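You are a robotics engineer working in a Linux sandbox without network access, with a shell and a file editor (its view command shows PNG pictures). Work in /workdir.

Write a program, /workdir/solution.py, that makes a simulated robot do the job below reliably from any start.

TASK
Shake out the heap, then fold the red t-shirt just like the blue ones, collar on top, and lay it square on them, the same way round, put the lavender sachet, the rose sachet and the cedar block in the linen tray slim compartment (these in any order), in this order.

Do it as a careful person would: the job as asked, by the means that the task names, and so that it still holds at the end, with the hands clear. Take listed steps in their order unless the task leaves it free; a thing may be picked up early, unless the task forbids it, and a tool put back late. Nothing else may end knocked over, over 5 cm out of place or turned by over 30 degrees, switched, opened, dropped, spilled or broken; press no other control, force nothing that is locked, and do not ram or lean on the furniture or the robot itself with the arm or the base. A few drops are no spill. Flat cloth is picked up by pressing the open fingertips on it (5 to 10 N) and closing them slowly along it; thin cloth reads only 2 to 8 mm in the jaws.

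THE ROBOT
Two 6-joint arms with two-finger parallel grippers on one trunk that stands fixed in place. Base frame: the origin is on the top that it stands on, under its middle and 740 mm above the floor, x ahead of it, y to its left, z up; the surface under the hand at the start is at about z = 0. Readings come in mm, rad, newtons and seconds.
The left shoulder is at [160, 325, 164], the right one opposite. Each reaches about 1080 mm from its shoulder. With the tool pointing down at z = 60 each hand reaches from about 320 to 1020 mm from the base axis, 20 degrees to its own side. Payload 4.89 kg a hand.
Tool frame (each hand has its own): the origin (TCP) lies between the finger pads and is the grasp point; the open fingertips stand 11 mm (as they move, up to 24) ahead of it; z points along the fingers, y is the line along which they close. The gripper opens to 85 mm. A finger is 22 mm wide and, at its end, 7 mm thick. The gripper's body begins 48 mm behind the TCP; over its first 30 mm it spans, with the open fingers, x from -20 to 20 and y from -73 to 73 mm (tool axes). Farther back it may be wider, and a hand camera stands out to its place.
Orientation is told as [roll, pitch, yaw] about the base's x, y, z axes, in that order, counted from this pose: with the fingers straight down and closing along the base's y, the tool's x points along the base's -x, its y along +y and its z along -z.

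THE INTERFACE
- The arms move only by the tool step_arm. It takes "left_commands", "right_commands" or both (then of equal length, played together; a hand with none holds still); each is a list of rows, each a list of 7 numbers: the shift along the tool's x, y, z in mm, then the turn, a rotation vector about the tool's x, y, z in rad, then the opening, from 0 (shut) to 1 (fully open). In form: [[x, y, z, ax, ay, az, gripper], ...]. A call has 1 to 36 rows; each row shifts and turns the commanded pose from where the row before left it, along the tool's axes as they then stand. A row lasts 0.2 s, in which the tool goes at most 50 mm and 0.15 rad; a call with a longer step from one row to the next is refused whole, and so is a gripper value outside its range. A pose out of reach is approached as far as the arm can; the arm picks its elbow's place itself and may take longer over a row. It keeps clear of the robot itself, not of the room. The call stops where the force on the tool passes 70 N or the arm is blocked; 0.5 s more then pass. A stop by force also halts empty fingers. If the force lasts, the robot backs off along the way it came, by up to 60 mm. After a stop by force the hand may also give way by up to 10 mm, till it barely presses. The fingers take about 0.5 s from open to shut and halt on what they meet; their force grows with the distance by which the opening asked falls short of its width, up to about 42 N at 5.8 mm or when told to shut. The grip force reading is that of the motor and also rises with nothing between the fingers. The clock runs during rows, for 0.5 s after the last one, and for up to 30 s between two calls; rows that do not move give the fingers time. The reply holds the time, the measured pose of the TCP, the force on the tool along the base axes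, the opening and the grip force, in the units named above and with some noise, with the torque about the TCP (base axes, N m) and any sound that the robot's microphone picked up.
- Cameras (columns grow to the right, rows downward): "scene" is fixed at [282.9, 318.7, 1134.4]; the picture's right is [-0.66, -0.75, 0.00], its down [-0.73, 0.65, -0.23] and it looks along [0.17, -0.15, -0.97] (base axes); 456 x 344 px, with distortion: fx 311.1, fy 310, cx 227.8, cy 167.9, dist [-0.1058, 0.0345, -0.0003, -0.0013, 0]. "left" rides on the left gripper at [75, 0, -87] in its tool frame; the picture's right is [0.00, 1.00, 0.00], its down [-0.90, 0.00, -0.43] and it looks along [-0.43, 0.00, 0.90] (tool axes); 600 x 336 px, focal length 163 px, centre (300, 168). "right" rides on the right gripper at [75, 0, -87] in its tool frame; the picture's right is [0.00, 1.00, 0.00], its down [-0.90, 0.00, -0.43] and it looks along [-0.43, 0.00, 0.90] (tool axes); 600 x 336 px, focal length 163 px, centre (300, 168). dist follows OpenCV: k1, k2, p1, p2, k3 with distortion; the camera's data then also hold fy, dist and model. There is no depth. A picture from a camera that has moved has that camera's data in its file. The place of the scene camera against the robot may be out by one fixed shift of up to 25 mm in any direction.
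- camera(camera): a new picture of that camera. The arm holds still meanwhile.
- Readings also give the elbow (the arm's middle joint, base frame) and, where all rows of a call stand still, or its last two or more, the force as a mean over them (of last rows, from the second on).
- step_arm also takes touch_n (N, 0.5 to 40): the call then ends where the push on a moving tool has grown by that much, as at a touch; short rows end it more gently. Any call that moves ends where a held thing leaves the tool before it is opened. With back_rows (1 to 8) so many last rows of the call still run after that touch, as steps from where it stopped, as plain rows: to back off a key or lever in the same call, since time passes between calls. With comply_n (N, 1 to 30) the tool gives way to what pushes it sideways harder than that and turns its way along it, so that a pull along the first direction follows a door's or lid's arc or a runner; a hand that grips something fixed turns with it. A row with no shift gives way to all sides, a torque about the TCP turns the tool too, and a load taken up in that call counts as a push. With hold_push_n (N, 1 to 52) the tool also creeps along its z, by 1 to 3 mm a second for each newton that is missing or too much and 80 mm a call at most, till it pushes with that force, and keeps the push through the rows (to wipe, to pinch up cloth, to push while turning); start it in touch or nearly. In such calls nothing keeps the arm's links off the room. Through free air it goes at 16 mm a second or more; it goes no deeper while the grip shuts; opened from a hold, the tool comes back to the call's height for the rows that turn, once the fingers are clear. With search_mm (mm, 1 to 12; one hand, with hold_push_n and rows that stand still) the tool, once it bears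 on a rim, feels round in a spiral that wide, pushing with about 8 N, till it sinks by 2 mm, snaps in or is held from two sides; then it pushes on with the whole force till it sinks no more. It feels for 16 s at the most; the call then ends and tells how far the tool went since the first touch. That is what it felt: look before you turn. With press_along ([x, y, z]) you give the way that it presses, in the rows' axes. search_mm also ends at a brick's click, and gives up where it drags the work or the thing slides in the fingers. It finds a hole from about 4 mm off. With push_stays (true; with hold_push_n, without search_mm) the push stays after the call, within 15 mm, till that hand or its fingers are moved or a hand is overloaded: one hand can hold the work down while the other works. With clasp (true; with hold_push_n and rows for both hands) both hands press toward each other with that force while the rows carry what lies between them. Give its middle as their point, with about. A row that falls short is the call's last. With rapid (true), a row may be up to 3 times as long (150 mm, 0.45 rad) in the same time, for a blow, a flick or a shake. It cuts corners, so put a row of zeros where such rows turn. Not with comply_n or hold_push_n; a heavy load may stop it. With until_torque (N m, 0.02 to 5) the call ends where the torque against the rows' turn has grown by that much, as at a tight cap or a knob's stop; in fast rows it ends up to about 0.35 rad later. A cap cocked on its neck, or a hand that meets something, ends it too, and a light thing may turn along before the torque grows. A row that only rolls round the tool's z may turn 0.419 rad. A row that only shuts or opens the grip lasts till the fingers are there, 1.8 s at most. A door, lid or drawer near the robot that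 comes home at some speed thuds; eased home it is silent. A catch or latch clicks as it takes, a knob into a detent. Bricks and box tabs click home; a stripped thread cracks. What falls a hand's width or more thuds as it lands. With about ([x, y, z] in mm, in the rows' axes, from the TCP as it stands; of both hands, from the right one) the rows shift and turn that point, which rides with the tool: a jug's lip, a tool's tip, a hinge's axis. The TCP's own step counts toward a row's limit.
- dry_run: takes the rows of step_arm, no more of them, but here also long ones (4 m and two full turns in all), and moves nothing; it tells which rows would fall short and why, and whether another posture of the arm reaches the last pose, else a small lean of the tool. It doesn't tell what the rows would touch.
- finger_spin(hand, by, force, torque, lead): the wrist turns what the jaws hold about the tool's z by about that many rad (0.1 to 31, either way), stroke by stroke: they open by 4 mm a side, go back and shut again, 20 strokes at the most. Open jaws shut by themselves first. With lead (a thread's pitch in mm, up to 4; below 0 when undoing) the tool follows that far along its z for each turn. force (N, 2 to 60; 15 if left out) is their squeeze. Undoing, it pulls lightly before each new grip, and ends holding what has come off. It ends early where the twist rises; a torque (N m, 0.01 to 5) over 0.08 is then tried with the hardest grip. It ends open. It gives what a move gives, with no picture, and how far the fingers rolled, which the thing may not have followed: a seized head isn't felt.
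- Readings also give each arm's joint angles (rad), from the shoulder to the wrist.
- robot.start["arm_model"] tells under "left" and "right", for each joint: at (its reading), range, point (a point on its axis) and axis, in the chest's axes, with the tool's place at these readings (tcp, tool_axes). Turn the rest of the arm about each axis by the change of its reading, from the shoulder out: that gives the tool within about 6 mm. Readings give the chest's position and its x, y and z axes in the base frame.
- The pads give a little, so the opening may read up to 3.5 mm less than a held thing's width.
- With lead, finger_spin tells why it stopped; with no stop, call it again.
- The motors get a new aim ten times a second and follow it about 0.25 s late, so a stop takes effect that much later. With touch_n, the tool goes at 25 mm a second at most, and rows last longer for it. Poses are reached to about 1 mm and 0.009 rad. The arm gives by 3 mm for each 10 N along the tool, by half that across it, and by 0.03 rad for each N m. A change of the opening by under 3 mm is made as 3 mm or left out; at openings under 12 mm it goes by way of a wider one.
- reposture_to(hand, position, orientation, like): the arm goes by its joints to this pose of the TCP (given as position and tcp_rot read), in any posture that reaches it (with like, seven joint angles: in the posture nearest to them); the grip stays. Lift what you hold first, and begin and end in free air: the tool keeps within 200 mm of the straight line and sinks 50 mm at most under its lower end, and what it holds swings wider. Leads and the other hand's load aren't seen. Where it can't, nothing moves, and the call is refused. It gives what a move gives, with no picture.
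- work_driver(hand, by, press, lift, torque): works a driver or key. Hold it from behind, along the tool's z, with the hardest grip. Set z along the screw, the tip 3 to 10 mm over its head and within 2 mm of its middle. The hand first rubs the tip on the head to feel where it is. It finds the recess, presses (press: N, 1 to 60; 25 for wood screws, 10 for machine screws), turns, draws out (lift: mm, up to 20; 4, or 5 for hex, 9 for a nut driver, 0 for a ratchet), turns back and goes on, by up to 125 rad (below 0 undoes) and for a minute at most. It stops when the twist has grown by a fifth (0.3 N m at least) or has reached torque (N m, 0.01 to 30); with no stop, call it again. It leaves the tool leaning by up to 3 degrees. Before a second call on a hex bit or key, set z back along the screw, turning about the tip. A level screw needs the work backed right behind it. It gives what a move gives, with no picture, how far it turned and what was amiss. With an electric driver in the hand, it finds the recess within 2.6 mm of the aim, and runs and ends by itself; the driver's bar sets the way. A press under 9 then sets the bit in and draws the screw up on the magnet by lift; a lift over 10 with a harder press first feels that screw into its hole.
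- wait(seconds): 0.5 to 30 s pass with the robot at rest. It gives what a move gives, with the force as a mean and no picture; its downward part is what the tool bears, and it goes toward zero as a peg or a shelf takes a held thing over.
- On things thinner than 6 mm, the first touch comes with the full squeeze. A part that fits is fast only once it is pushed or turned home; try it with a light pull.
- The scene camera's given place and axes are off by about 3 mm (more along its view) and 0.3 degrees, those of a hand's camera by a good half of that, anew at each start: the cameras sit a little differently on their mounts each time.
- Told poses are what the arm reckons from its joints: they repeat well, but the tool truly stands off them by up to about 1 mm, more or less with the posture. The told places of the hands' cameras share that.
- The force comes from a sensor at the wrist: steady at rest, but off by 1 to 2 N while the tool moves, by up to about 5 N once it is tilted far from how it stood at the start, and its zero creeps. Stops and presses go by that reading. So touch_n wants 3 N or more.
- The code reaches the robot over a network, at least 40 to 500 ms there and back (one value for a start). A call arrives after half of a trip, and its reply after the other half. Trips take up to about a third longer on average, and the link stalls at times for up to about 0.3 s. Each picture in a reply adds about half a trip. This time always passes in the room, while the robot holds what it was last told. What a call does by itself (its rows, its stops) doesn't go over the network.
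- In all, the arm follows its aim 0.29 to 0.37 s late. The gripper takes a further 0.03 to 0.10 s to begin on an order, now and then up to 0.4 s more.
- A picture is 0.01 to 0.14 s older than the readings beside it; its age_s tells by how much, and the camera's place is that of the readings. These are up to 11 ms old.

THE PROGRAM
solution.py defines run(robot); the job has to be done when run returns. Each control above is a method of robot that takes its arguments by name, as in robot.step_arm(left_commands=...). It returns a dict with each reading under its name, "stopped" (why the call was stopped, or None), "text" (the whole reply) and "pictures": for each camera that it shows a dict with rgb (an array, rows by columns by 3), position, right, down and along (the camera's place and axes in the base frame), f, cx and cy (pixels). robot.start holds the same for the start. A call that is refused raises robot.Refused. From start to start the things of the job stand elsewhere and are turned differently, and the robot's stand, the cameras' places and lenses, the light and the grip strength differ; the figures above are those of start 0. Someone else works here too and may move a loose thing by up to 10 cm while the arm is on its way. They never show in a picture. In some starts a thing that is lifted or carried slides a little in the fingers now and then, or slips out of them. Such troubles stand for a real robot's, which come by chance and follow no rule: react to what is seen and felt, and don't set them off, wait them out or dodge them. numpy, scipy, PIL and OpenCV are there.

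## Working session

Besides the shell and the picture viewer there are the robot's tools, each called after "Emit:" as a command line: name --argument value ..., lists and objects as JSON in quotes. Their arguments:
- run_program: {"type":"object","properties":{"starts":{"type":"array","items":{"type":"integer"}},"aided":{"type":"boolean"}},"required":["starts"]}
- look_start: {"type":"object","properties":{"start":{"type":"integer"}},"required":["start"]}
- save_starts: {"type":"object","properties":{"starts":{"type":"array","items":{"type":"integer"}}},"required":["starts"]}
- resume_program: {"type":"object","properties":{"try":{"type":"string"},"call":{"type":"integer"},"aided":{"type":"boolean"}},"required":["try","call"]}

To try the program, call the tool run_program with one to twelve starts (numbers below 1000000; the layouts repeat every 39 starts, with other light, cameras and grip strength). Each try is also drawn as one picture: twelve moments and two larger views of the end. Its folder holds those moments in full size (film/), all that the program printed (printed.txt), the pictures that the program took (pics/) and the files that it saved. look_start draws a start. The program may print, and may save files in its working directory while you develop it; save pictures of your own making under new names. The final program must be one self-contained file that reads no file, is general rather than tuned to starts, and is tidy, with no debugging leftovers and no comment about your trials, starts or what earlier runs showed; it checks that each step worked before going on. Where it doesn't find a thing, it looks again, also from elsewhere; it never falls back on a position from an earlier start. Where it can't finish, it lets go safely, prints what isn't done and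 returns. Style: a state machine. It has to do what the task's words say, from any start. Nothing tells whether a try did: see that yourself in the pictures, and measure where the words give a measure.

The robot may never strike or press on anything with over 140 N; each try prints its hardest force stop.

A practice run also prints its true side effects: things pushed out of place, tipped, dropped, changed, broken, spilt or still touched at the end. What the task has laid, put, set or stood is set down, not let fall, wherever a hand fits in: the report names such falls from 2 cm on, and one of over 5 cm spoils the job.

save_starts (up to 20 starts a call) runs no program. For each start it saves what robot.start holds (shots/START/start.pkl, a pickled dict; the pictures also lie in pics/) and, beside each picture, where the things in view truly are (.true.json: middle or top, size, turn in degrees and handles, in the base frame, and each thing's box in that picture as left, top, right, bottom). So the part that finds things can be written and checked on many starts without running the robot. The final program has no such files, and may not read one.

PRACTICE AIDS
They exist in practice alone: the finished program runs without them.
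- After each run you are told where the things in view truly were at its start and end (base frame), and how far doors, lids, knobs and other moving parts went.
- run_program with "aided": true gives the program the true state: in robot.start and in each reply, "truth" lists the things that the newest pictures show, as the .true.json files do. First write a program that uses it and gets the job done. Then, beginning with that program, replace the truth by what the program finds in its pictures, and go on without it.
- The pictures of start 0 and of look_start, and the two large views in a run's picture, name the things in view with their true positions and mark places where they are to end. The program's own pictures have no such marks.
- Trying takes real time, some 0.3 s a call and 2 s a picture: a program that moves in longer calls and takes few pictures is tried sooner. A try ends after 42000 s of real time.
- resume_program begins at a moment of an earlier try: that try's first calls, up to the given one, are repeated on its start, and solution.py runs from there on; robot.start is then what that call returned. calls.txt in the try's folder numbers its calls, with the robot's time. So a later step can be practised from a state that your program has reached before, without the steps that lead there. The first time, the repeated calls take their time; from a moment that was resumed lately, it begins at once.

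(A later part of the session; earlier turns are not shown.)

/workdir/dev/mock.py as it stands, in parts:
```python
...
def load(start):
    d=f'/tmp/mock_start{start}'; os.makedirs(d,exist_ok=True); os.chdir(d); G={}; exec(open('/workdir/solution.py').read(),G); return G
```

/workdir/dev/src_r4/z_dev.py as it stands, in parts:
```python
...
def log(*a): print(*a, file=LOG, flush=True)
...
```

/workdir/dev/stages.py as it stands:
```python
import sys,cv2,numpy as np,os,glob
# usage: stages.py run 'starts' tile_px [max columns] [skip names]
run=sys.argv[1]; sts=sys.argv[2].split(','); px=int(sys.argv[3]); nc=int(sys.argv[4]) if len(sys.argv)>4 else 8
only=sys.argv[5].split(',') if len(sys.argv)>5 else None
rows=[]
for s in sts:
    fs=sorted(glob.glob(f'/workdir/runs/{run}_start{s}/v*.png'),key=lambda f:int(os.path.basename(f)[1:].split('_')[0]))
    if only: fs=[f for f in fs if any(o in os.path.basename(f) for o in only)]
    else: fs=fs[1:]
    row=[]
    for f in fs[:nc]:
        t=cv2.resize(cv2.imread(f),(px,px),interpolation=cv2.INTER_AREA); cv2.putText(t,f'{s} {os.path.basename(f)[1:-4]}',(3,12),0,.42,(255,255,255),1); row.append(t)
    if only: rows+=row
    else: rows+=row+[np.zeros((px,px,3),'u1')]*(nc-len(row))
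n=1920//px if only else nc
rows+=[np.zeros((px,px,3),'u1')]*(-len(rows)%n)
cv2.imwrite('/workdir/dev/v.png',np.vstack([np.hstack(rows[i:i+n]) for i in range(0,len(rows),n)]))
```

Emit:
run_program --starts '[102,103,104,105,106,107,108,109,110,111,114,129]' --aided true

```text
start 102: the program ran to its end; ended at 243 s after 127 calls; force stops 0; side effects: none; picture: runs/014_start102/film.png
truly, at the start (base frame, mm): red t-shirt middle [400.0, -2.0, 32.0], its own corners (two of the hem, then the upper outer ends) [[477.0, -20.0, 1.0], [405.0, -7.0, 1.0], [379.0, 107.0, 1.0], [431.0, -91.0, 1.0]], the middle of its top edge [325.0, 43.0, 5.0], 21% lying open; lavender sachet middle [872.0, 263.0, 10.0], turned 97.0 degrees; linen tray slim compartment top [721.0, 409.0, 6.0], turned 103.0 degrees; rose sachet middle [848.0, 397.0, 10.0], turned 79.0 degrees; cedar block middle [849.0, 498.0, 10.0], turned -163.0 degrees; folded blue t-shirt middle [548.0, 363.0, 37.0], turned 104.0 degrees; folded blue t-shirt middle [546.0, 366.0, 16.0], turned 102.0 degrees; linen tray middle [585.0, 377.0, 11.0], turned 103.0 degrees
truly, at the end (base frame, mm): red t-shirt middle [551.0, 368.0, 62.0], its own corners (two of the hem, then the upper outer ends) [[482.0, 280.0, 51.0], [441.0, 416.0, 51.0], [517.0, 395.0, 60.0], [537.0, 312.0, 70.0]], the middle of its top edge [435.0, 349.0, 49.0], 28% lying open; lavender sachet middle [736.0, 339.0, 16.0], turned 104.0 degrees; linen tray slim compartment top [721.0, 409.0, 6.0], turned 103.0 degrees; rose sachet middle [704.0, 477.0, 16.0], turned 103.0 degrees; cedar block middle [718.0, 408.0, 16.0], turned -77.0 degrees; folded blue t-shirt middle [549.0, 363.0, 37.0], turned 104.0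 degrees; linen tray middle [586.0, 377.0, 11.0], turned 103.0 degrees; folded blue t-shirt middle [546.0, 366.0, 16.0], turned 102.0 degrees
Setback (put the sachets and the block in the slim compartment): the fingers missed the cedar block.

start 103: the program ran to its end; ended at 226 s after 122 calls; force stops 0; side effects: none; picture: runs/014_start103/film.png
truly, at the start (base frame, mm): red t-shirt middle [301.0, -135.0, 32.0], its own corners (two of the hem, then the upper outer ends) [[375.0, -107.0, 1.0], [308.0, -136.0, 1.0], [224.0, -55.0, 1.0], [376.0, -192.0, 1.0]], the middle of its top edge [214.0, -138.0, 5.0], 21% lying open; lavender sachet middle [738.0, 182.0, 10.0], turned 40.0 degrees; linen tray slim compartment top [621.0, 208.0, 6.0], turned 85.0 degrees; rose sachet middle [739.0, 338.0, 10.0], turned -53.0 degrees; cedar block middle [689.0, 409.0, 10.0], turned 10.0 degrees; folded blue t-shirt middle [443.0, 218.0, 37.0], turned 87.0 degrees; folded blue t-shirt middle [445.0, 229.0, 16.0], turned 84.0 degrees; linen tray middle [482.0, 219.0, 11.0], turned 85.0 degrees
truly, at the end (base frame, mm): red t-shirt middle [462.0, 220.0, 62.0], its own corners (two of the hem, then the upper outer ends) [[359.0, 168.0, 62.0], [362.0, 286.0, 52.0], [444.0, 269.0, 64.0], [488.0, 174.0, 57.0]], the middle of its top edge [354.0, 238.0, 49.0], 27% lying open; lavender sachet middle [614.0, 135.0, 16.0], turned 85.0 degrees; linen tray slim compartment top [621.0, 208.0, 6.0], turned 85.0 degrees; rose sachet middle [627.0, 277.0, 16.0], turned -95.0 degrees; cedar block middle [620.0, 207.0, 16.0], turned 86.0 degrees; folded blue t-shirt middle [443.0, 218.0, 37.0], turned 87.0 degrees; linen tray middle [482.0, 219.0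, 11.0], turned 85.0 degrees; folded blue t-shirt middle [445.0, 229.0, 16.0], turned 84.0 degrees
Setback (put the sachets and the block in the slim compartment): the rose sachet is not where it was.

start 104: the program ran to its end; ended at 259 s after 121 calls; force stops 0; side effects: none; picture: runs/014_start104/film.png
truly, at the start (base frame, mm): red t-shirt middle [258.0, -85.0, 32.0], its own corners (two of the hem, then the upper outer ends) [[332.0, -114.0, 1.0], [263.0, -91.0, 1.0], [255.0, 25.0, 1.0], [276.0, -178.0, 1.0]], the middle of its top edge [192.0, -30.0, 5.0], 21% lying open; lavender sachet middle [749.0, 171.0, 10.0], turned 165.0 degrees; linen tray slim compartment top [636.0, 296.0, 6.0], turned 84.0 degrees; rose sachet middle [757.0, 297.0, 10.0], turned 86.0 degrees; cedar block middle [735.0, 429.0, 10.0], turned -113.0 degrees; folded blue t-shirt middle [458.0, 310.0, 37.0], turned 85.0 degrees; linen tray middle [497.0, 311.0, 11.0], turned 84.0 degrees; folded blue t-shirt middle [460.0, 322.0, 16.0], turned 83.0 degrees
truly, at the end (base frame, mm): red t-shirt middle [475.0, 307.0, 62.0], its own corners (two of the hem, then the upper outer ends) [[364.0, 255.0, 60.0], [370.0, 337.0, 58.0], [464.0, 365.0, 62.0], [479.0, 282.0, 57.0]], the middle of its top edge [365.0, 308.0, 53.0], 25% lying open; lavender sachet middle [630.0, 225.0, 16.0], turned 84.0 degrees; linen tray slim compartment top [636.0, 297.0, 6.0], turned 84.0 degrees; rose sachet middle [644.0, 366.0, 16.0], turned 85.0 degrees; cedar block middle [634.0, 297.0, 16.0], turned -96.0 degrees; folded blue t-shirt middle [458.0, 310.0, 37.0], turned 85.0 degrees; linen tray middle [497.0, 311.0, 11.0], turned 84.0 degrees; folded blue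 t-shirt middle [460.0, 322.0, 16.0], turned 83.0 degrees

start 105: the program ran to its end; ended at 265 s after 114 calls; force stops 0; side effects: none; picture: runs/014_start105/film.png
truly, at the start (base frame, mm): red t-shirt middle [365.0, -37.0, 32.0], its own corners (two of the hem, then the upper outer ends) [[444.0, -43.0, 1.0], [371.0, -41.0, 1.0], [330.0, 68.0, 1.0], [408.0, -121.0, 1.0]], the middle of its top edge [285.0, -3.0, 5.0], 21% lying open; lavender sachet middle [853.0, 239.0, 10.0], turned -4.0 degrees; linen tray slim compartment top [699.0, 280.0, 6.0], turned 90.0 degrees; rose sachet middle [863.0, 310.0, 10.0], turned -8.0 degrees; cedar block middle [787.0, 370.0, 10.0], turned 167.0 degrees; folded blue t-shirt middle [521.0, 274.0, 37.0], turned 92.0 degrees; folded blue t-shirt middle [521.0, 282.0, 16.0], turned 89.0 degrees; linen tray middle [560.0, 279.0, 11.0], turned 90.0 degrees
truly, at the end (base frame, mm): red t-shirt middle [540.0, 269.0, 62.0], its own corners (two of the hem, then the upper outer ends) [[467.0, 196.0, 54.0], [445.0, 346.0, 58.0], [520.0, 307.0, 65.0], [537.0, 194.0, 65.0]], the middle of its top edge [420.0, 258.0, 49.0], 29% lying open; lavender sachet middle [701.0, 206.0, 16.0], turned -90.0 degrees; linen tray slim compartment top [699.0, 280.0, 6.0], turned 90.0 degrees; rose sachet middle [700.0, 346.0, 16.0], turned -89.0 degrees; cedar block middle [700.0, 276.0, 16.0], turned -180.0 degrees; folded blue t-shirt middle [521.0, 274.0, 37.0], turned 92.0 degrees; linen tray middle [560.0, 279.0, 11.0], turned 90.0 degrees; folded blue t-shirt middle [521.0, 282.0, 16.0], turned 89.0 degrees

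start 106: the program ran to its end; ended at 274 s after 131 calls; force stops 0; side effects: none; picture: runs/014_start106/film.png
truly, at the start (base frame, mm): red t-shirt middle [424.0, -131.0, 32.0], its own corners (two of the hem, then the upper outer ends) [[501.0, -151.0, 1.0], [430.0, -136.0, 1.0], [407.0, -22.0, 1.0], [453.0, -221.0, 1.0]], the middle of its top edge [351.0, -84.0, 5.0], 21% lying open; lavender sachet middle [835.0, 242.0, 10.0], turned 147.0 degrees; linen tray slim compartment top [715.0, 221.0, 6.0], turned 92.0 degrees; rose sachet middle [853.0, 337.0, 10.0], turned 75.0 degrees; cedar block middle [837.0, 429.0, 10.0], turned 70.0 degrees; folded blue t-shirt middle [537.0, 210.0, 37.0], turned 93.0 degrees; folded blue t-shirt middle [536.0, 217.0, 16.0], turned 90.0 degrees; linen tray middle [576.0, 216.0, 11.0], turned 92.0 degrees
truly, at the end (base frame, mm): red t-shirt middle [537.0, 209.0, 61.0], its own corners (two of the hem, then the upper outer ends) [[430.0, 162.0, 55.0], [459.0, 222.0, 65.0], [517.0, 253.0, 59.0], [534.0, 219.0, 73.0]], the middle of its top edge [430.0, 204.0, 53.0], 26% lying open; lavender sachet middle [718.0, 152.0, 16.0], turned 92.0 degrees; linen tray slim compartment top [715.0, 221.0, 6.0], turned 92.0 degrees; rose sachet middle [712.0, 293.0, 16.0], turned 92.0 degrees; cedar block middle [713.0, 224.0, 16.0], turned 92.0 degrees; linen tray middle [576.0, 216.0, 11.0], turned 92.0 degrees; folded blue t-shirt middle [537.0, 210.0, 37.0], turned 93.0 degrees; folded blue t-shirt middle [536.0, 217.0, 16.0], turned 90.0 degrees
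Setback (put the sachets and the block in the slim compartment): the cedar block is not where it was.

start 107: the program ran to its end; ended at 235 s after 124 calls; force stops 0; side effects: none; picture: runs/014_start107/film.png
truly, at the start (base frame, mm): red t-shirt middle [439.0, 26.0, 32.0], its own corners (two of the hem, then the upper outer ends) [[515.0, 50.0, 1.0], [447.0, 24.0, 1.0], [367.0, 110.0, 1.0], [511.0, -35.0, 1.0]], the middle of its top edge [353.0, 28.0, 5.0], 21% lying open; lavender sachet middle [844.0, 267.0, 10.0], turned 107.0 degrees; linen tray slim compartment top [740.0, 277.0, 6.0], turned 90.0 degrees; rose sachet middle [866.0, 359.0, 10.0], turned 70.0 degrees; cedar block middle [826.0, 454.0, 10.0], turned 16.0 degrees; folded blue t-shirt middle [562.0, 271.0, 37.0], turned 92.0 degrees; folded blue t-shirt middle [563.0, 279.0, 16.0], turned 89.0 degrees; linen tray middle [601.0, 276.0, 11.0], turned 90.0 degrees
truly, at the end (base frame, mm): red t-shirt middle [570.0, 275.0, 62.0], its own corners (two of the hem, then the upper outer ends) [[489.0, 199.0, 51.0], [484.0, 334.0, 54.0], [534.0, 332.0, 74.0], [557.0, 221.0, 57.0]], the middle of its top edge [451.0, 286.0, 49.0], 28% lying open; lavender sachet middle [740.0, 203.0, 16.0], turned 91.0 degrees; linen tray slim compartment top [740.0, 277.0, 6.0], turned 90.0 degrees; rose sachet middle [739.0, 346.0, 16.0], turned 90.0 degrees; cedar block middle [738.0, 276.0, 16.0], turned 91.0 degrees; folded blue t-shirt middle [562.0, 271.0, 37.0], turned 92.0 degrees; linen tray middle [601.0, 276.0, 11.0], turned 90.0 degrees; folded blue t-shirt middle [563.0, 279.0, 16.0], turned 89.0 degrees

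start 108: the program ran to its end; ended at 263 s after 117 calls; force stops 0; side effects: none; picture: runs/014_start108/film.png
truly, at the start (base frame, mm): red t-shirt middle [231.0, -83.0, 32.0], its own corners (two of the hem, then the upper outer ends) [[310.0, -77.0, 1.0], [238.0, -87.0, 1.0], [179.0, 14.0, 1.0], [288.0, -159.0, 1.0]], the middle of its top edge [147.0, -63.0, 5.0], 21% lying open; lavender sachet middle [755.0, 165.0, 10.0], turned -97.0 degrees; linen tray slim compartment top [551.0, 241.0, 6.0], turned 85.0 degrees; rose sachet middle [702.0, 277.0, 10.0], turned -160.0 degrees; cedar block middle [660.0, 369.0, 10.0], turned 131.0 degrees; folded blue t-shirt middle [373.0, 251.0, 37.0], turned 86.0 degrees; folded blue t-shirt middle [375.0, 263.0, 16.0], turned 84.0 degrees; linen tray middle [413.0, 253.0, 11.0], turned 85.0 degrees
truly, at the end (base frame, mm): red t-shirt middle [384.0, 252.0, 61.0], its own corners (two of the hem, then the upper outer ends) [[288.0, 181.0, 53.0], [293.0, 321.0, 51.0], [367.0, 303.0, 71.0], [379.0, 222.0, 53.0]], the middle of its top edge [270.0, 264.0, 49.0], 28% lying open; lavender sachet middle [545.0, 169.0, 16.0], turned -95.0 degrees; linen tray slim compartment top [551.0, 241.0, 6.0], turned 85.0 degrees; rose sachet middle [558.0, 310.0, 16.0], turned -93.0 degrees; cedar block middle [552.0, 237.0, 16.0], turned 86.0 degrees; folded blue t-shirt middle [374.0, 251.0, 37.0], turned 86.0 degrees; linen tray middle [413.0, 253.0, 11.0], turned 85.0 degrees; folded blue t-shirt middle [375.0, 263.0, 16.0], turned 84.0 degrees

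start 109: the program ran to its end; ended at 236 s after 116 calls; force stops 0; side effects: none; picture: runs/014_start109/film.png
truly, at the start (base frame, mm): red t-shirt middle [342.0, 60.0, 32.0], its own corners (two of the hem, then the upper outer ends) [[421.0, 64.0, 1.0], [349.0, 56.0, 1.0], [293.0, 159.0, 1.0], [397.0, -17.0, 1.0]], the middle of its top edge [258.0, 82.0, 5.0], 21% lying open; lavender sachet middle [815.0, 337.0, 10.0], turned -17.0 degrees; linen tray slim compartment top [674.0, 381.0, 6.0], turned 74.0 degrees; rose sachet middle [806.0, 492.0, 10.0], turned 104.0 degrees; cedar block middle [817.0, 569.0, 10.0], turned 166.0 degrees; folded blue t-shirt middle [502.0, 425.0, 37.0], turned 75.0 degrees; folded blue t-shirt middle [506.0, 434.0, 16.0], turned 73.0 degrees; linen tray middle [541.0, 419.0, 11.0], turned 74.0 degrees
truly, at the end (base frame, mm): red t-shirt middle [511.0, 423.0, 62.0], its own corners (two of the hem, then the upper outer ends) [[404.0, 401.0, 60.0], [430.0, 482.0, 62.0], [490.0, 476.0, 70.0], [505.0, 414.0, 60.0]], the middle of its top edge [407.0, 449.0, 51.0], 26% lying open; lavender sachet middle [653.0, 312.0, 16.0], turned -106.0 degrees; linen tray slim compartment top [674.0, 381.0, 6.0], turned 74.0 degrees; rose sachet middle [694.0, 449.0, 16.0], turned 74.0 degrees; cedar block middle [671.0, 381.0, 16.0], turned -105.0 degrees; folded blue t-shirt middle [502.0, 425.0, 37.0], turned 75.0 degrees; linen tray middle [541.0, 419.0, 11.0], turned 74.0 degrees; folded blue t-shirt middle [506.0, 434.0, 16.0], turned 73.0 degrees

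start 110: the program ran to its end; ended at 252 s after 127 calls; force stops 0; side effects: none; picture: runs/014_start110/film.png
truly, at the start (base frame, mm): red t-shirt middle [292.0, -105.0, 32.0], its own corners (two of the hem, then the upper outer ends) [[369.0, -87.0, 1.0], [299.0, -107.0, 1.0], [226.0, -16.0, 1.0], [359.0, -171.0, 1.0]], the middle of its top edge [205.0, -97.0, 5.0], 20% lying open; lavender sachet middle [761.0, 183.0, 10.0], turned 133.0 degrees; linen tray slim compartment top [661.0, 210.0, 6.0], turned 93.0 degrees; rose sachet middle [764.0, 320.0, 10.0], turned 45.0 degrees; cedar block middle [680.0, 395.0, 10.0], turned -45.0 degrees; folded blue t-shirt middle [483.0, 195.0, 37.0], turned 94.0 degrees; folded blue t-shirt middle [481.0, 201.0, 16.0], turned 92.0 degrees; linen tray middle [522.0, 202.0, 11.0], turned 93.0 degrees
truly, at the end (base frame, mm): red t-shirt middle [489.0, 194.0, 61.0], its own corners (two of the hem, then the upper outer ends) [[408.0, 131.0, 58.0], [385.0, 228.0, 52.0], [432.0, 233.0, 60.0], [485.0, 159.0, 56.0]], the middle of its top edge [374.0, 184.0, 49.0], 27% lying open; lavender sachet middle [665.0, 137.0, 16.0], turned -176.0 degrees; linen tray slim compartment top [661.0, 210.0, 6.0], turned 93.0 degrees; rose sachet middle [658.0, 278.0, 16.0], turned 94.0 degrees; cedar block middle [661.0, 207.0, 16.0], turned -87.0 degrees; folded blue t-shirt middle [484.0, 195.0, 37.0], turned 94.0 degrees; linen tray middle [522.0, 202.0, 11.0], turned 93.0 degrees; folded blue t-shirt middle [481.0, 201.0, 16.0], turned 92.0 degrees
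Setback (put the sachets and the block in the slim compartment): a finger came down on something.

start 111: the program ran to its end; ended at 226 s after 126 calls; force stops 0; side effects: none; picture: runs/014_start111/film.png
truly, at the start (base frame, mm): red t-shirt middle [392.0, 64.0, 32.0], its own corners (two of the hem, then the upper outer ends) [[470.0, 76.0, 1.0], [399.0, 61.0, 1.0], [333.0, 157.0, 1.0], [454.0, -7.0, 1.0]], the middle of its top edge [306.0, 78.0, 5.0], 21% lying open; lavender sachet middle [884.0, 316.0, 10.0], turned 136.0 degrees; linen tray slim compartment top [765.0, 432.0, 6.0], turned 81.0 degrees; rose sachet middle [877.0, 442.0, 10.0], turned -176.0 degrees; cedar block middle [921.0, 582.0, 10.0], turned -53.0 degrees; folded blue t-shirt middle [588.0, 455.0, 37.0], turned 82.0 degrees; folded blue t-shirt middle [591.0, 470.0, 16.0], turned 79.0 degrees; linen tray middle [628.0, 454.0, 11.0], turned 81.0 degrees
truly, at the end (base frame, mm): red t-shirt middle [594.0, 463.0, 62.0], its own corners (two of the hem, then the upper outer ends) [[501.0, 426.0, 53.0], [516.0, 528.0, 52.0], [587.0, 491.0, 58.0], [545.0, 427.0, 73.0]], the middle of its top edge [486.0, 515.0, 49.0], 27% lying open; lavender sachet middle [751.0, 360.0, 16.0], turned 80.0 degrees; linen tray slim compartment top [765.0, 432.0, 6.0], turned 81.0 degrees; rose sachet middle [776.0, 500.0, 16.0], turned -98.0 degrees; cedar block middle [763.0, 431.0, 16.0], turned -99.0 degrees; folded blue t-shirt middle [588.0, 455.0, 37.0], turned 82.0 degrees; linen tray middle [628.0, 454.0, 11.0], turned 81.0 degrees; folded blue t-shirt middle [591.0, 470.0, 16.0], turned 79.0 degrees
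Setback (put the sachets and the block in the slim compartment): the lavender sachet is not where it was.

start 114: the program ran to its end; ended at 218 s after 119 calls; force stops 0; side effects: none; picture: runs/014_start114/film.png
truly, at the start (base frame, mm): red t-shirt middle [328.0, 6.0, 32.0], its own corners (two of the hem, then the upper outer ends) [[407.0, -1.0, 1.0], [334.0, 2.0, 1.0], [293.0, 111.0, 1.0], [371.0, -78.0, 1.0]], the middle of its top edge [248.0, 41.0, 5.0], 20% lying open; lavender sachet middle [722.0, 161.0, 10.0], turned -15.0 degrees; linen tray slim compartment top [596.0, 201.0, 6.0], turned 74.0 degrees; rose sachet middle [763.0, 274.0, 10.0], turned 72.0 degrees; cedar block middle [805.0, 402.0, 10.0], turned 149.0 degrees; folded blue t-shirt middle [423.0, 245.0, 37.0], turned 75.0 degrees; folded blue t-shirt middle [427.0, 254.0, 16.0], turned 73.0 degrees; linen tray middle [462.0, 239.0, 11.0], turned 74.0 degrees
truly, at the end (base frame, mm): red t-shirt middle [431.0, 243.0, 61.0], its own corners (two of the hem, then the upper outer ends) [[315.0, 211.0, 55.0], [347.0, 339.0, 54.0], [440.0, 254.0, 61.0], [429.0, 176.0, 57.0]], the middle of its top edge [324.0, 273.0, 49.0], 27% lying open; lavender sachet middle [575.0, 132.0, 16.0], turned 74.0 degrees; linen tray slim compartment top [596.0, 201.0, 6.0], turned 74.0 degrees; rose sachet middle [615.0, 268.0, 16.0], turned 75.0 degrees; cedar block middle [596.0, 200.0, 16.0], turned 75.0 degrees; folded blue t-shirt middle [423.0, 245.0, 37.0], turned 75.0 degrees; linen tray middle [462.0, 239.0, 11.0], turned 74.0 degrees; folded blue t-shirt middle [427.0, 254.0, 16.0], turned 73.0 degrees

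start 129: the program ran to its end; ended at 208 s after 115 calls; force stops 0; side effects: none; picture: runs/014_start129/film.png
truly, at the start (base frame, mm): red t-shirt middle [334.0, 58.0, 32.0], its own corners (two of the hem, then the upper outer ends) [[413.0, 46.0, 1.0], [340.0, 54.0, 1.0], [307.0, 166.0, 1.0], [372.0, -28.0, 1.0]], the middle of its top edge [257.0, 98.0, 5.0], 21% lying open; lavender sachet middle [781.0, 269.0, 10.0], turned 61.0 degrees; linen tray slim compartment top [616.0, 325.0, 6.0], turned 92.0 degrees; rose sachet middle [717.0, 411.0, 10.0], turned 90.0 degrees; cedar block middle [697.0, 495.0, 10.0], turned 170.0 degrees; folded blue t-shirt middle [438.0, 314.0, 37.0], turned 93.0 degrees; folded blue t-shirt middle [437.0, 321.0, 16.0], turned 90.0 degrees; linen tray middle [477.0, 320.0, 11.0], turned 92.0 degrees
truly, at the end (base frame, mm): red t-shirt middle [446.0, 314.0, 63.0], its own corners (two of the hem, then the upper outer ends) [[349.0, 251.0, 53.0], [347.0, 387.0, 53.0], [442.0, 322.0, 52.0], [436.0, 262.0, 68.0]], the middle of its top edge [337.0, 316.0, 49.0], 27% lying open; lavender sachet middle [618.0, 253.0, 16.0], turned 92.0 degrees; linen tray slim compartment top [616.0, 325.0, 6.0], turned 92.0 degrees; rose sachet middle [613.0, 394.0, 16.0], turned 92.0 degrees; cedar block middle [613.0, 324.0, 16.0], turned 92.0 degrees; folded blue t-shirt middle [438.0, 314.0, 37.0], turned 93.0 degrees; linen tray middle [477.0, 320.0, 11.0], turned 92.0 degrees; folded blue t-shirt middle [437.0, 321.0, 16.0], turned 90.0 degrees
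```

```bash
cd /workdir; for f in runs/014_start*/log.txt; do echo "${f:5:12} $(head -1 $f) stray $(grep -h 'stray' $f | awk '{printf "%s ",$3}') z $(awk '/^==/{s=$2; first=1; next} /oc\[/{if(first && (s=="stack"||s=="square_up")){printf "%s ", $NF}; first=0}' $f) R$(grep '^  t' $f | tail -1 | awk '{print $2}')"; grep -h "folded_packet\|overhang" $f | sed 's/ o\[.*sides/ /' | cut -c1-150; done; python3 dev/stages.py 014 104,108,105,109,129,102,106,110,114,103,107,111 480 3 square_up
```

```text
014_start102 release C stray 4 5 1  z z39.0 z85.0  RR4477
   folded_packet ang 180.3 [[-89,89],[-91,89],[-89,91],[-88,88],[-88,86]] len 214
   folded_packet ang 15.5 [[-75,93],[-102,102],[-97,96],[-85,85],[-88,82]] len 225
   overhang [1,-5,6,10] size 225 200 pile 215 183 turn 0.7
014_start103 release D stray 2 0 2  z z37.0 z85.0  RR4077
   folded_packet ang 174.7 [[-79,84],[-88,89],[-89,88],[-87,88],[-86,87]] len 220
   folded_packet ang 353.6 [[-84,94],[-99,98],[-94,95],[-87,85],[-89,85]] len 220
   overhang [-16,6,3,9] size 220 196 pile 219 185 turn -2.8
014_start104 release A stray 3 -2 2  z z41.0 z89.0  RR4888
   folded_packet ang 178.4 [[-81,85],[-88,88],[-89,90],[-87,87],[-88,86]] len 216
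   folded_packet ang 361.1 [[-82,79],[-88,89],[-90,88],[-82,84],[-87,84]] len 217
   overhang [-9,-1,6,-8] size 217 179 pile 216 182 turn 5.7
014_start105 release B stray 2 5 2  z z46.0 z85.0  RR4825
   folded_packet ang 179.1 [[-96,68],[-94,95],[-93,92],[-92,90],[-91,87]] len 225
   folded_packet ang 2.8 [[-76,66],[-99,99],[-100,100],[-92,94],[-91,86]] len 237
   overhang [2,6,6,8] size 237 202 pile 218 182 turn 1.4
014_start106 release C stray -4 -2 1  z z44.0 z91.0 z87.0  RR5604
   folded_packet ang 176.8 [[-78,78],[-84,84],[-89,88],[-85,85],[-87,85]] len 217
   folded_packet ang 3.3 [[-84,84],[-90,90],[-86,86],[-82,84],[-91,87]] len 216
   overhang [-26,12,-4,-4] size 216 178 pile 217 182 turn 0.2
   folded_packet ang 5.5 [[-81,91],[-93,95],[-93,89],[-86,87],[-85,87]] len 219
   overhang [2,-12,6,-6] size 219 188 pile 217 182 turn 2.3
014_start107 release D stray 15 3 5 7  z z46.0 z84.0  RR4424
   folded_packet ang 178.2 [[-88,71],[-91,88],[-93,96],[-95,91],[-96,87]] len 218
   folded_packet ang 2.2 [[-75,89],[-98,96],[-97,95],[-92,91],[-92,94]] len 229
   overhang [-1,-3,5,5] size 229 194 pile 219 183 turn 0.8
014_start108 release A stray 4 2 3  z z40.0 z85.0  RR4493
   folded_packet ang 181.0 [[-84,86],[-91,93],[-90,90],[-89,89],[-90,88]] len 220
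   folded_packet ang 357.2 [[-90,90],[-102,98],[-97,97],[-87,85],[-92,84]] len 225
   overhang [-2,-2,9,7] size 225 202 pile 219 183 turn 0.6
014_start109 release B stray 1 2 0  z z50.0 z85.0  RR4559
   folded_packet ang 178.9 [[-67,78],[-86,88],[-89,89],[-88,87],[-89,85]] len 211
   folded_packet ang 346.4 [[-80,86],[-90,94],[-92,90],[-83,85],[-88,84]] len 213
   overhang [-10,-6,1,-5] size 213 186 pile 218 184 turn 1.2
014_start110 release C stray 7 -3 2  z z40.0 z83.0  RR4816
   folded_packet ang 178.0 [[-86,88],[-89,89],[-89,89],[-87,87],[-88,86]] len 214
   folded_packet ang 7.1 [[-80,86],[-92,96],[-93,89],[-84,88],[-94,86]] len 224
   overhang [2,-6,8,-6] size 224 187 pile 219 183 turn 2.9
014_start111 release D stray 3 3 1  z z40.0 z86.0  RR4126
   folded_packet ang 177.0 [[-93,89],[-94,91],[-90,92],[-89,87],[-87,85]] len 215
   folded_packet ang 346.9 [[-62,93],[-99,98],[-98,95],[-87,86],[-90,91]] len 228
   overhang [4,-8,-5,11] size 228 196 pile 218 187 turn -4.9
014_start114 release C stray 5 3 2  z z42.0 z83.0  RR4082
   folded_packet ang 178.7 [[-91,87],[-90,90],[-89,91],[-88,86],[-87,87]] len 219
   folded_packet ang 342.3 [[-88,86],[-100,100],[-93,93],[-86,89],[-84,89]] len 226
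   overhang [-3,-5,1,9] size 226 196 pile 219 183 turn -3.0
014_start129 release B stray 2 2 1  z z47.0 z85.0  RR3825
   folded_packet ang 177.6 [[-80,80],[-90,90],[-88,88],[-86,87],[-86,88]] len 219
   folded_packet ang 0.7 [[-89,90],[-101,101],[-95,97],[-87,87],[-86,87]] len 221
   overhang [-3,-3,5,9] size 221 200 pile 216 183 turn -2.1
```

View /workdir/dev/v.png

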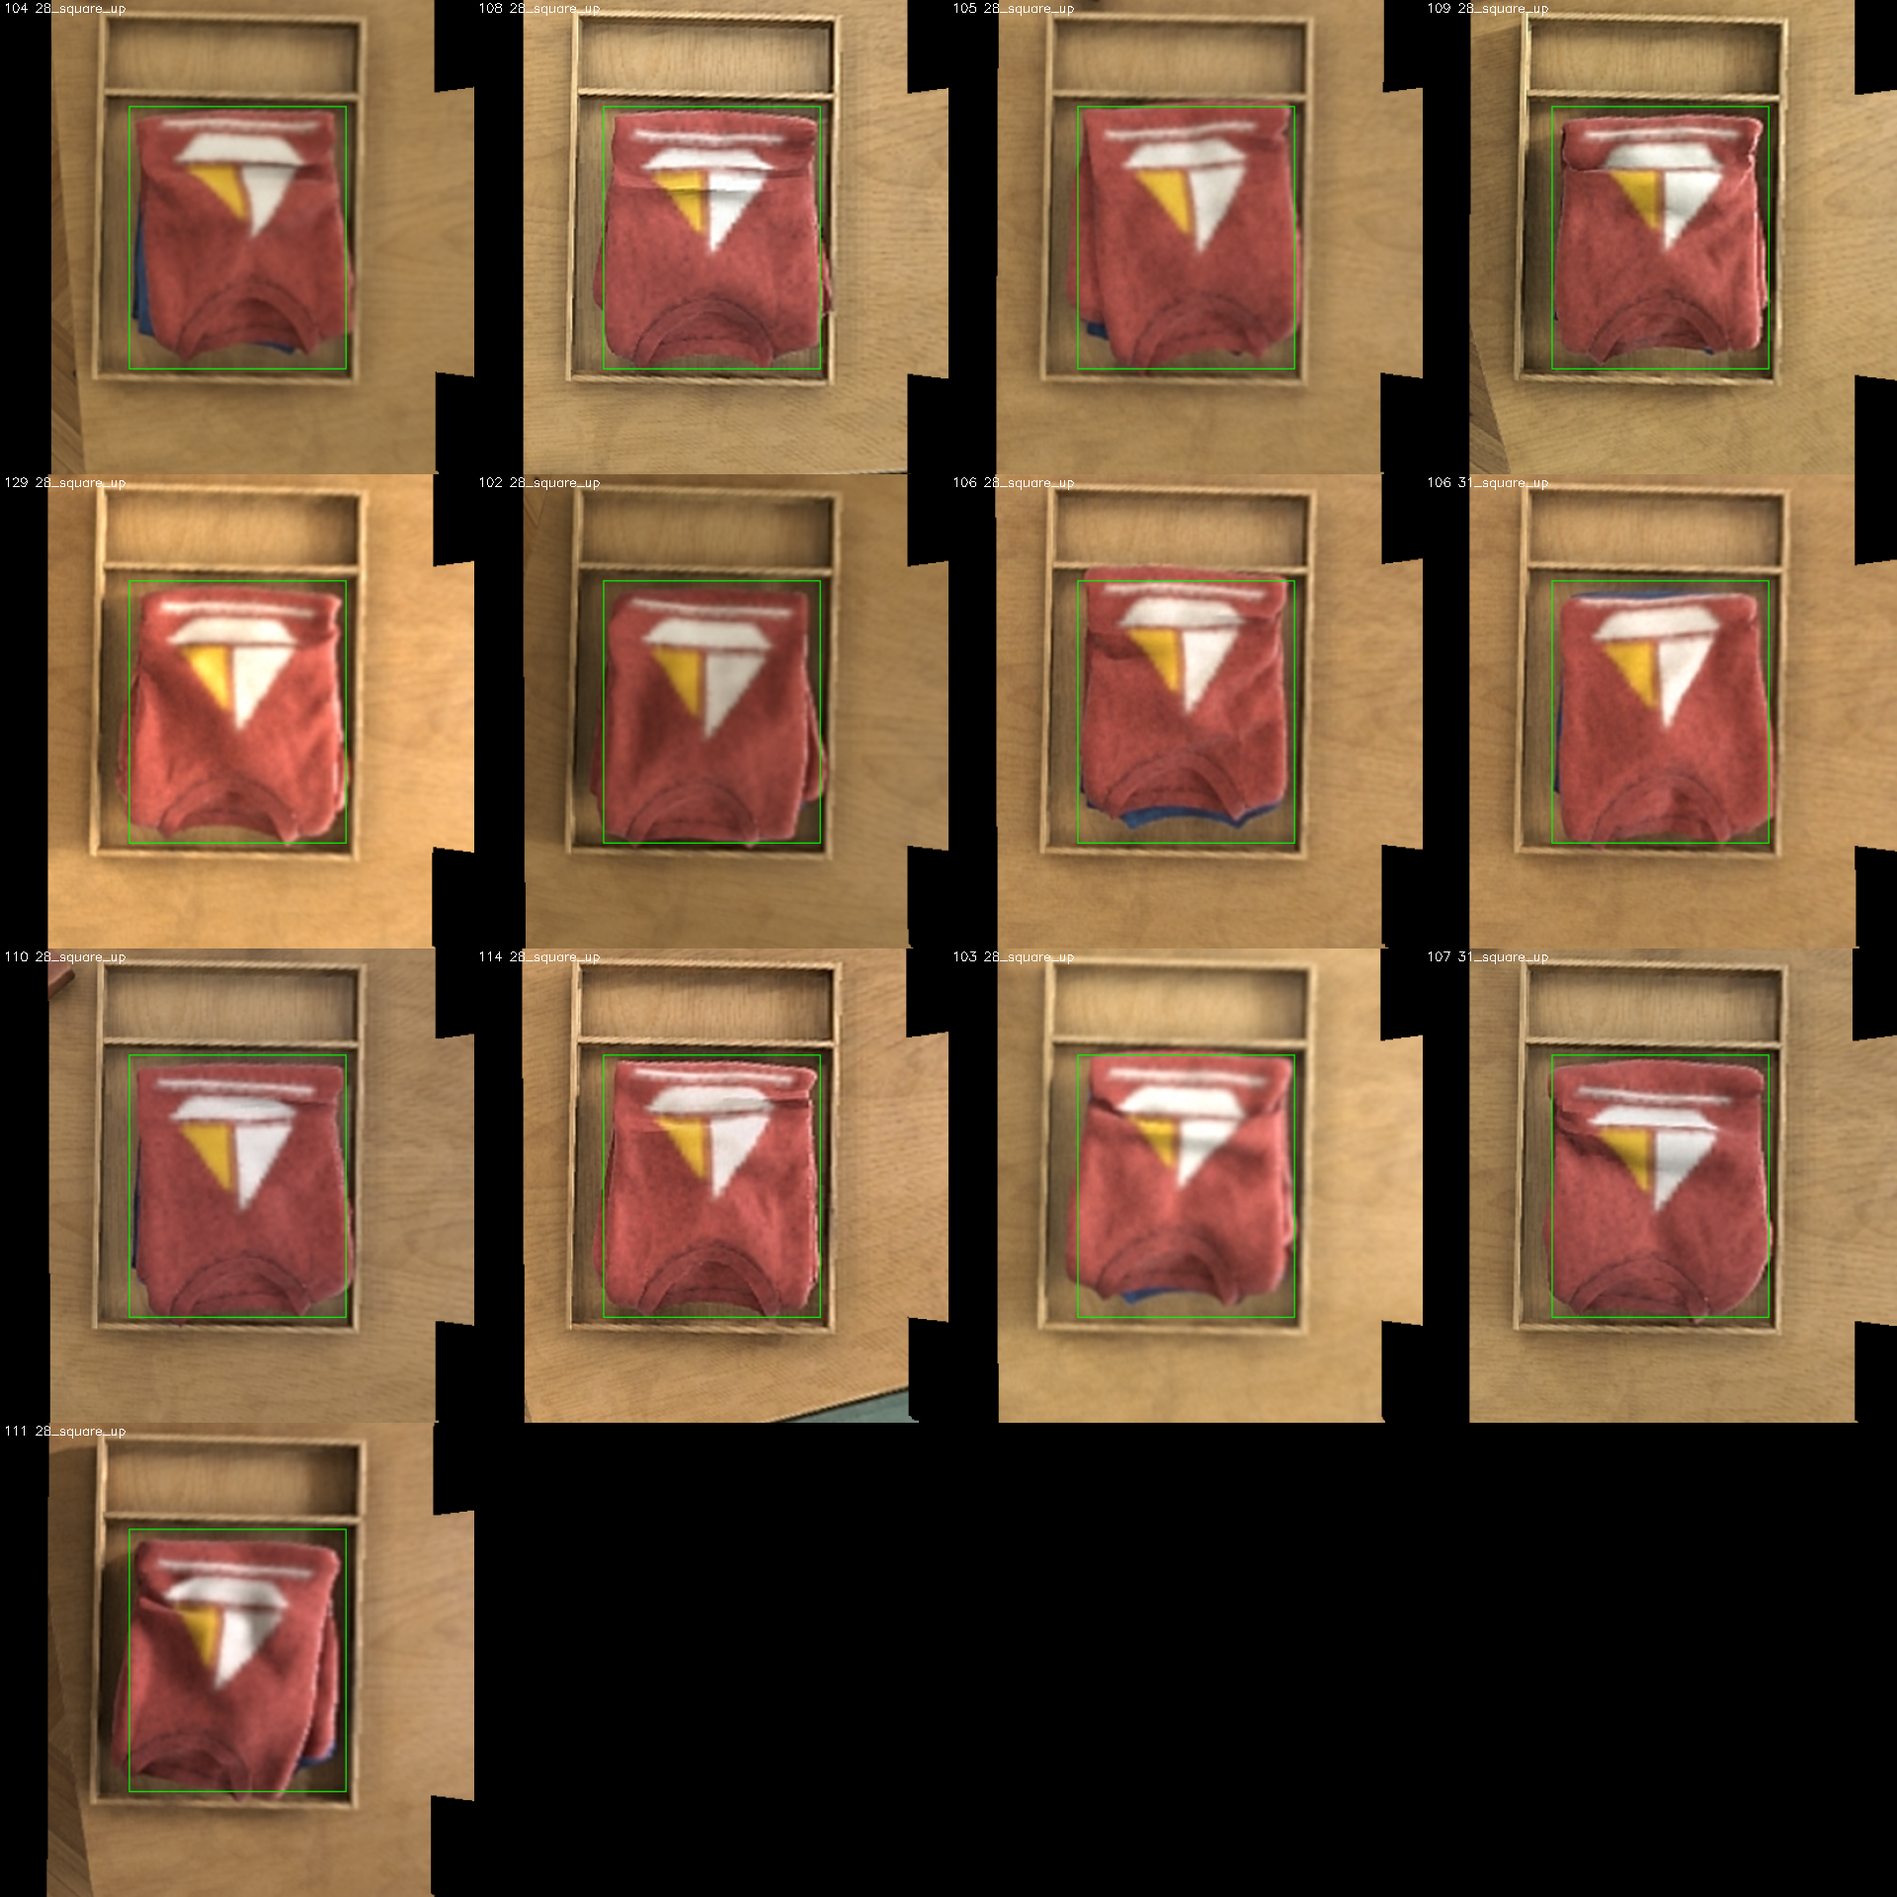

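```bash
cd /workdir; cat > dev/q1.py <<'E'
import re,glob,sys,pickle,json,numpy as np
for d in sorted(glob.glob(f'/workdir/runs/{sys.argv[1]}_start*')):
    L=open(d+'/log.txt').read().split('\n')
    T=json.load(open(d+'/pics/000_scene.true.json'))['things'] if glob.glob(d+'/pics/000_scene.true.json') else pickle.load(open(sorted(glob.glob(d+'/p*_stack_left.pkl') or glob.glob(d+'/p01*'))[0],'rb'))['truth']
    P=[t for t in T if t['name'].startswith('folded') and t['centre'][2]>30]
    if not P or '== square_up' not in L: continue
    c=np.array(P[0]['centre'][:2]);a=np.radians(P[0]['yaw']-90);al=np.array([np.cos(a),np.sin(a)]);ac=np.array([-al[1],al[0]])
    i0=L.index('== stack');i1=L.index('== square_up');S=[(L[i],L[i+1]) for i in range(i0,i1) if L[i].startswith('  t')]
    out=[]
    for k,(l,t) in enumerate(S[-6:]):
        g=lambda h:np.array(json.loads(re.search(' '+h+r'(\[[^\]]*\])',l)[1]),float)
        lf,rt=g('l'),g('r');oc=np.array(json.loads(re.search(r'oc(\[\[.*?\]\])',t)[1]));n=np.array(json.loads(re.search(r' n(\[.*?\])',t)[1]))
        e=(lf-rt)[:2]/np.linalg.norm((lf-rt)[:2]);m=(lf+rt)/2
        if k: out.append('%d/%d'%((n-m)[:2]@e,(oc[:2].mean(0)-m)[:2]@e))
    w=re.findall(r'w([\d.]+) g([\d.]+)',S[-2][0])
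    print(d[-3:],'pile',c.round(),round(np.degrees(a)),'neck/hem v: pinch,lift,carry,lay,rel',*out,'| final neck uv',round((n[:2]-c)@al),round((n[:2]-c)@ac),'hem w',round(abs((oc[0]-oc[1])[:2]@ac)),w)
E
python3 dev/q1.py 014; python3 dev/q1.py 012; python3 dev/q1.py 011; awk '/== stack/{p=1} /== stow/{p=0} p' runs/014_start111/log.txt | cut -c1-150 | tail -22
```

```text
102 pile [548. 363.] 14 neck/hem v: pinch,lift,carry,lay,rel 4/3 11/5 9/4 11/2 9/1 | final neck uv -113 14 hem w 142 [('7.6', '20.3'), ('7.1', '11.6')]
103 pile [443. 218.] -3 neck/hem v: pinch,lift,carry,lay,rel 8/-6 11/2 12/6 15/5 15/4 | final neck uv -90 15 hem w 118 [('7.6', '20.3'), ('8.0', '19.8')]
104 pile [458. 310.] -5 neck/hem v: pinch,lift,carry,lay,rel 0/-8 -4/-12 0/-9 -9/-22 -9/-20 | final neck uv -92 -10 hem w 82 [('8.0', '15.5'), ('8.0', '24.1')]
105 pile [521. 274.] 2 neck/hem v: pinch,lift,carry,lay,rel 14/10 -1/0 0/1 -11/0 -9/2 | final neck uv -101 -12 hem w 151 [('7.2', '17.2'), ('7.5', '29.7')]
106 pile [537. 210.] 3 neck/hem v: pinch,lift,carry,lay,rel 3/8 2/-10 1/-8 8/-7 7/-8 | final neck uv -85 9 hem w 78 [('7.2', '21.6'), ('8.0', '15.6')]
107 pile [562. 271.] 2 neck/hem v: pinch,lift,carry,lay,rel 9/3 14/-2 12/-3 15/-6 15/-5 | final neck uv -110 19 hem w 135 [('8.1', '20.2'), ('7.6', '19.6')]
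108 pile [373. 251.] -4 neck/hem v: pinch,lift,carry,lay,rel 0/-11 7/-3 6/-1 5/-5 8/-3 | final neck uv -104 6 hem w 140 [('8.2', '13.3'), ('8.2', '18.4')]
109 pile [502. 425.] -15 neck/hem v: pinch,lift,carry,lay,rel 3/-2 0/-8 2/-3 -1/-6 -2/-7 | final neck uv -98 -1 hem w 85 [('7.2', '30.2'), ('7.9', '19.8')]
110 pile [483. 195.] 4 neck/hem v: pinch,lift,carry,lay,rel 7/-15 1/-9 -1/-9 -1/-8 -2/-8 | final neck uv -110 -3 hem w 98 [('7.5', '15.9'), ('7.2', '34.0')]
111 pile [588. 455.] -8 neck/hem v: pinch,lift,carry,lay,rel 15/0 36/3 39/6 49/14 49/15 | final neck uv -109 45 hem w 103 [('9.0', '36.3'), ('6.2', '20.6')]
114 pile [423. 245.] -15 neck/hem v: pinch,lift,carry,lay,rel 0/1 3/5 6/9 4/8 5/9 | final neck uv -103 1 hem w 132 [('7.9', '16.8'), ('8.4', '16.0')]
129 pile [438. 314.] 3 neck/hem v: pinch,lift,carry,lay,rel -3/-6 4/7 6/9 7/9 4/6 | final neck uv -101 7 hem w 136 [('7.1', '20.0'), ('8.2', '14.3')]
t91 pile [421. 232.] -1 neck/hem v: pinch,lift,carry,lay,rel 4/5 6/-14 10/-12 11/-14 11/-15 | final neck uv -108 15 hem w 114 [('8.0', '20.7'), ('6.7', '18.7')]
t92 pile [550. 430.] -16 neck/hem v: pinch,lift,carry,lay,rel 7/0 9/-9 21/2 13/-4 13/-4 | final neck uv -94 14 hem w 139 [('8.1', '21.4'), ('6.7', '21.2')]
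t93 pile [380. 229.] 19 neck/hem v: pinch,lift,carry,lay,rel 0/-5 -4/4 -2/9 -5/9 -4/11 | final neck uv -92 -2 hem w 142 [('8.0', '18.8'), ('7.6', '20.0')]
t94 pile [479. 296.] -10 neck/hem v: pinch,lift,carry,lay,rel 0/0 0/-5 3/-2 -1/-4 0/-3 | final neck uv -99 2 hem w 104 [('7.3', '35.8'), ('7.6', '20.5')]
t95 pile [375. 243.] -6 neck/hem v: pinch,lift,carry,lay,rel -1/-8 -4/-3 1/1 0/3 -3/1 | final neck uv -104 -5 hem w 102 [('8.4', '20.2'), ('8.0', '22.1')]
t96 pile [498. 246.] -17 neck/hem v: pinch,lift,carry,lay,rel 22/9 24/-12 23/-12 28/-10 28/-10 | final neck uv -108 31 hem w 164 [('7.9', '19.7'), ('4.3', '23.1')]
t97 pile [466. 299.] 7 neck/hem v: pinch,lift,carry,lay,rel 0/-3 -5/-1 -6/0 -7/0 -7/0 | final neck uv -103 -8 hem w 156 [('8.6', '13.2'), ('7.4', '25.4')]
t78 pile [437. 342.] 16 neck/hem v: pinch,lift,carry,lay,rel 0/0 4/-10 8/-8 1/-8 0/-10 | final neck uv -93 2 hem w 106 [('7.5', '17.9'), ('8.1', '21.4')]
t79 pile [487. 310.] -1 neck/hem v: pinch,lift,carry,lay,rel 38/-14 52/-13 52/-11 54/-7 49/-9 | final neck uv -104 53 hem w 156 [('8.1', '20.0'), ('6.9', '18.2')]
t80 pile [490. 329.] 9 neck/hem v: pinch,lift,carry,lay,rel -4/0 3/9 0/9 8/11 7/11 | final neck uv -90 12 hem w 119 [('7.6', '14.3'), ('7.6', '20.1')]
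t81 pile [423. 554.] -4 neck/hem v: pinch,lift,carry,lay,rel 33/-7 24/-10 37/5 24/0 25/0 | final neck uv -89 25 hem w 117 [('8.8', '24.8'), ('7.5', '20.8')]
t82 pile [540. 394.] -8 neck/hem v: pinch,lift,carry,lay,rel 12/4 12/7 14/10 15/13 14/12 | final neck uv -86 12 hem w 65 [('7.2', '30.2'), ('7.2', '13.9')]
t84 pile [596. 313.] -2 neck/hem v: pinch,lift,carry,lay,rel 32/-4 36/-4 39/-1 39/-1 39/-1 | final neck uv -97 41 hem w 132 [('8.0', '25.8'), ('7.2', '18.1')]
t86 pile [390. 273.] -17 neck/hem v: pinch,lift,carry,lay,rel -12/-2 -18/-8 -17/-6 -16/-5 -13/-2 | final neck uv -79 -13 hem w 99 [('8.4', '12.9'), ('8.4', '28.1')]
t87 pile [472. 321.] 2 neck/hem v: pinch,lift,carry,lay,rel -1/-6 5/19 4/18 5/17 3/16 | final neck uv -85 6 hem w 55 [('7.9', '16.9'), ('7.9', '19.1')]
t88 pile [400. 232.] 0 neck/hem v: pinch,lift,carry,lay,rel 2/-1 -4/-3 -1/0 -3/3 -2/3 | final neck uv -98 -5 hem w 126 [('7.9', '19.2'), ('7.3', '30.1')]
t89 pile [431. 308.] -6 neck/hem v: pinch,lift,carry,lay,rel 2/10 10/-10 15/-10 19/-13 19/-13 | final neck uv -88 20 hem w 107 [('8.4', '30.1'), ('6.9', '19.5')]
   pic 26 left 
   differs 0.01 seen 1.00
   pic 27 right 
   differs 0.02 seen 1.00
  t136.5 R2858 n3  l[563,-76,21] F[0,0,0] w48.4 g0.0 r[556,-206,21] F[0,1,0] w48.4 g0.1  
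       oc[[746,-182,6],[750,-116,3],[643,-113,18],[655,-190,9]] n[743,-134,3] 0.26 z39.0
  t145.0 R3378 n7 hold_push_n l[564,-77,8] F[0,-2,9] w9.0 g37.0 r[557,-205,7] F[-1,2,7] w6.6 g21.7  
       oc[[732,-187,6],[737,-114,5],[633,-112,17],[646,-190,12]] n[735,-135,2] 0.23 z36.0
  t147.1 R3476 n7  l[703,-84,270] F[0,-1,-1] w8.6 g36.2 r[693,-214,272] F[0,0,0] w6.6 g21.3  
       oc[[705,-194,91],[711,-99,92],[706,-114,189],[695,-187,142]] n[690,-112,74] 0.08 z295.0
  t150.8 R3629 n15  l[477,534,277] F[-1,-2,0] w8.6 g36.5 r[457,406,276] F[1,2,-1] w6.2 g20.5  
       oc[[467,431,99],[485,519,100],[477,504,196],[459,437,146]] n[451,512,81] 0.08 z301.0
  t153.9 R3775 n12  l[670,506,62] F[-3,-2,5] w9.0 g36.3 r[653,378,63] F[-1,3,2] w6.2 g20.6  
       oc[[502,426,53],[517,528,53],[586,491,57],[547,426,73]] n[486,515,49] 0.25 z88.0
  t155.8 R3846 n5  l[689,503,140] F[-1,0,0] w30.0 g0.1 r[672,375,141] F[1,1,0] w29.6 g0.0  
       oc[[501,426,53],[516,528,52],[587,491,58],[545,427,73]] n[486,515,49] 0.27 z86.0
== square_up
  t159.5 R3856 n15  l[583,414,309] F[0,0,0] w85.0 g0.0 r[497,-249,290] F[1,0,-1] w85.0 g0.1  
       oc[[501,426,53],[516,528,52],[587,491,58],[545,427,73]] n[486,515,49] 0.27 z86.0
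   pic 28 left 
   folded_packet ang 346.9 o[584,458] tips[[110,35],[114,-51]] sides[[-62,93],[-99,98],[-98,95],[-87,86],[-90,91]] len 228
   overhang [4,-8,-5,11] size 228 196 pile 218 187 turn -4.9
```

```bash
cd /workdir; python3 dev/stages.py 014 102,103,104,105,106,107,108,109,110,111,114,129 320 2 fold_hem,stack
```

```text
(no output)
```

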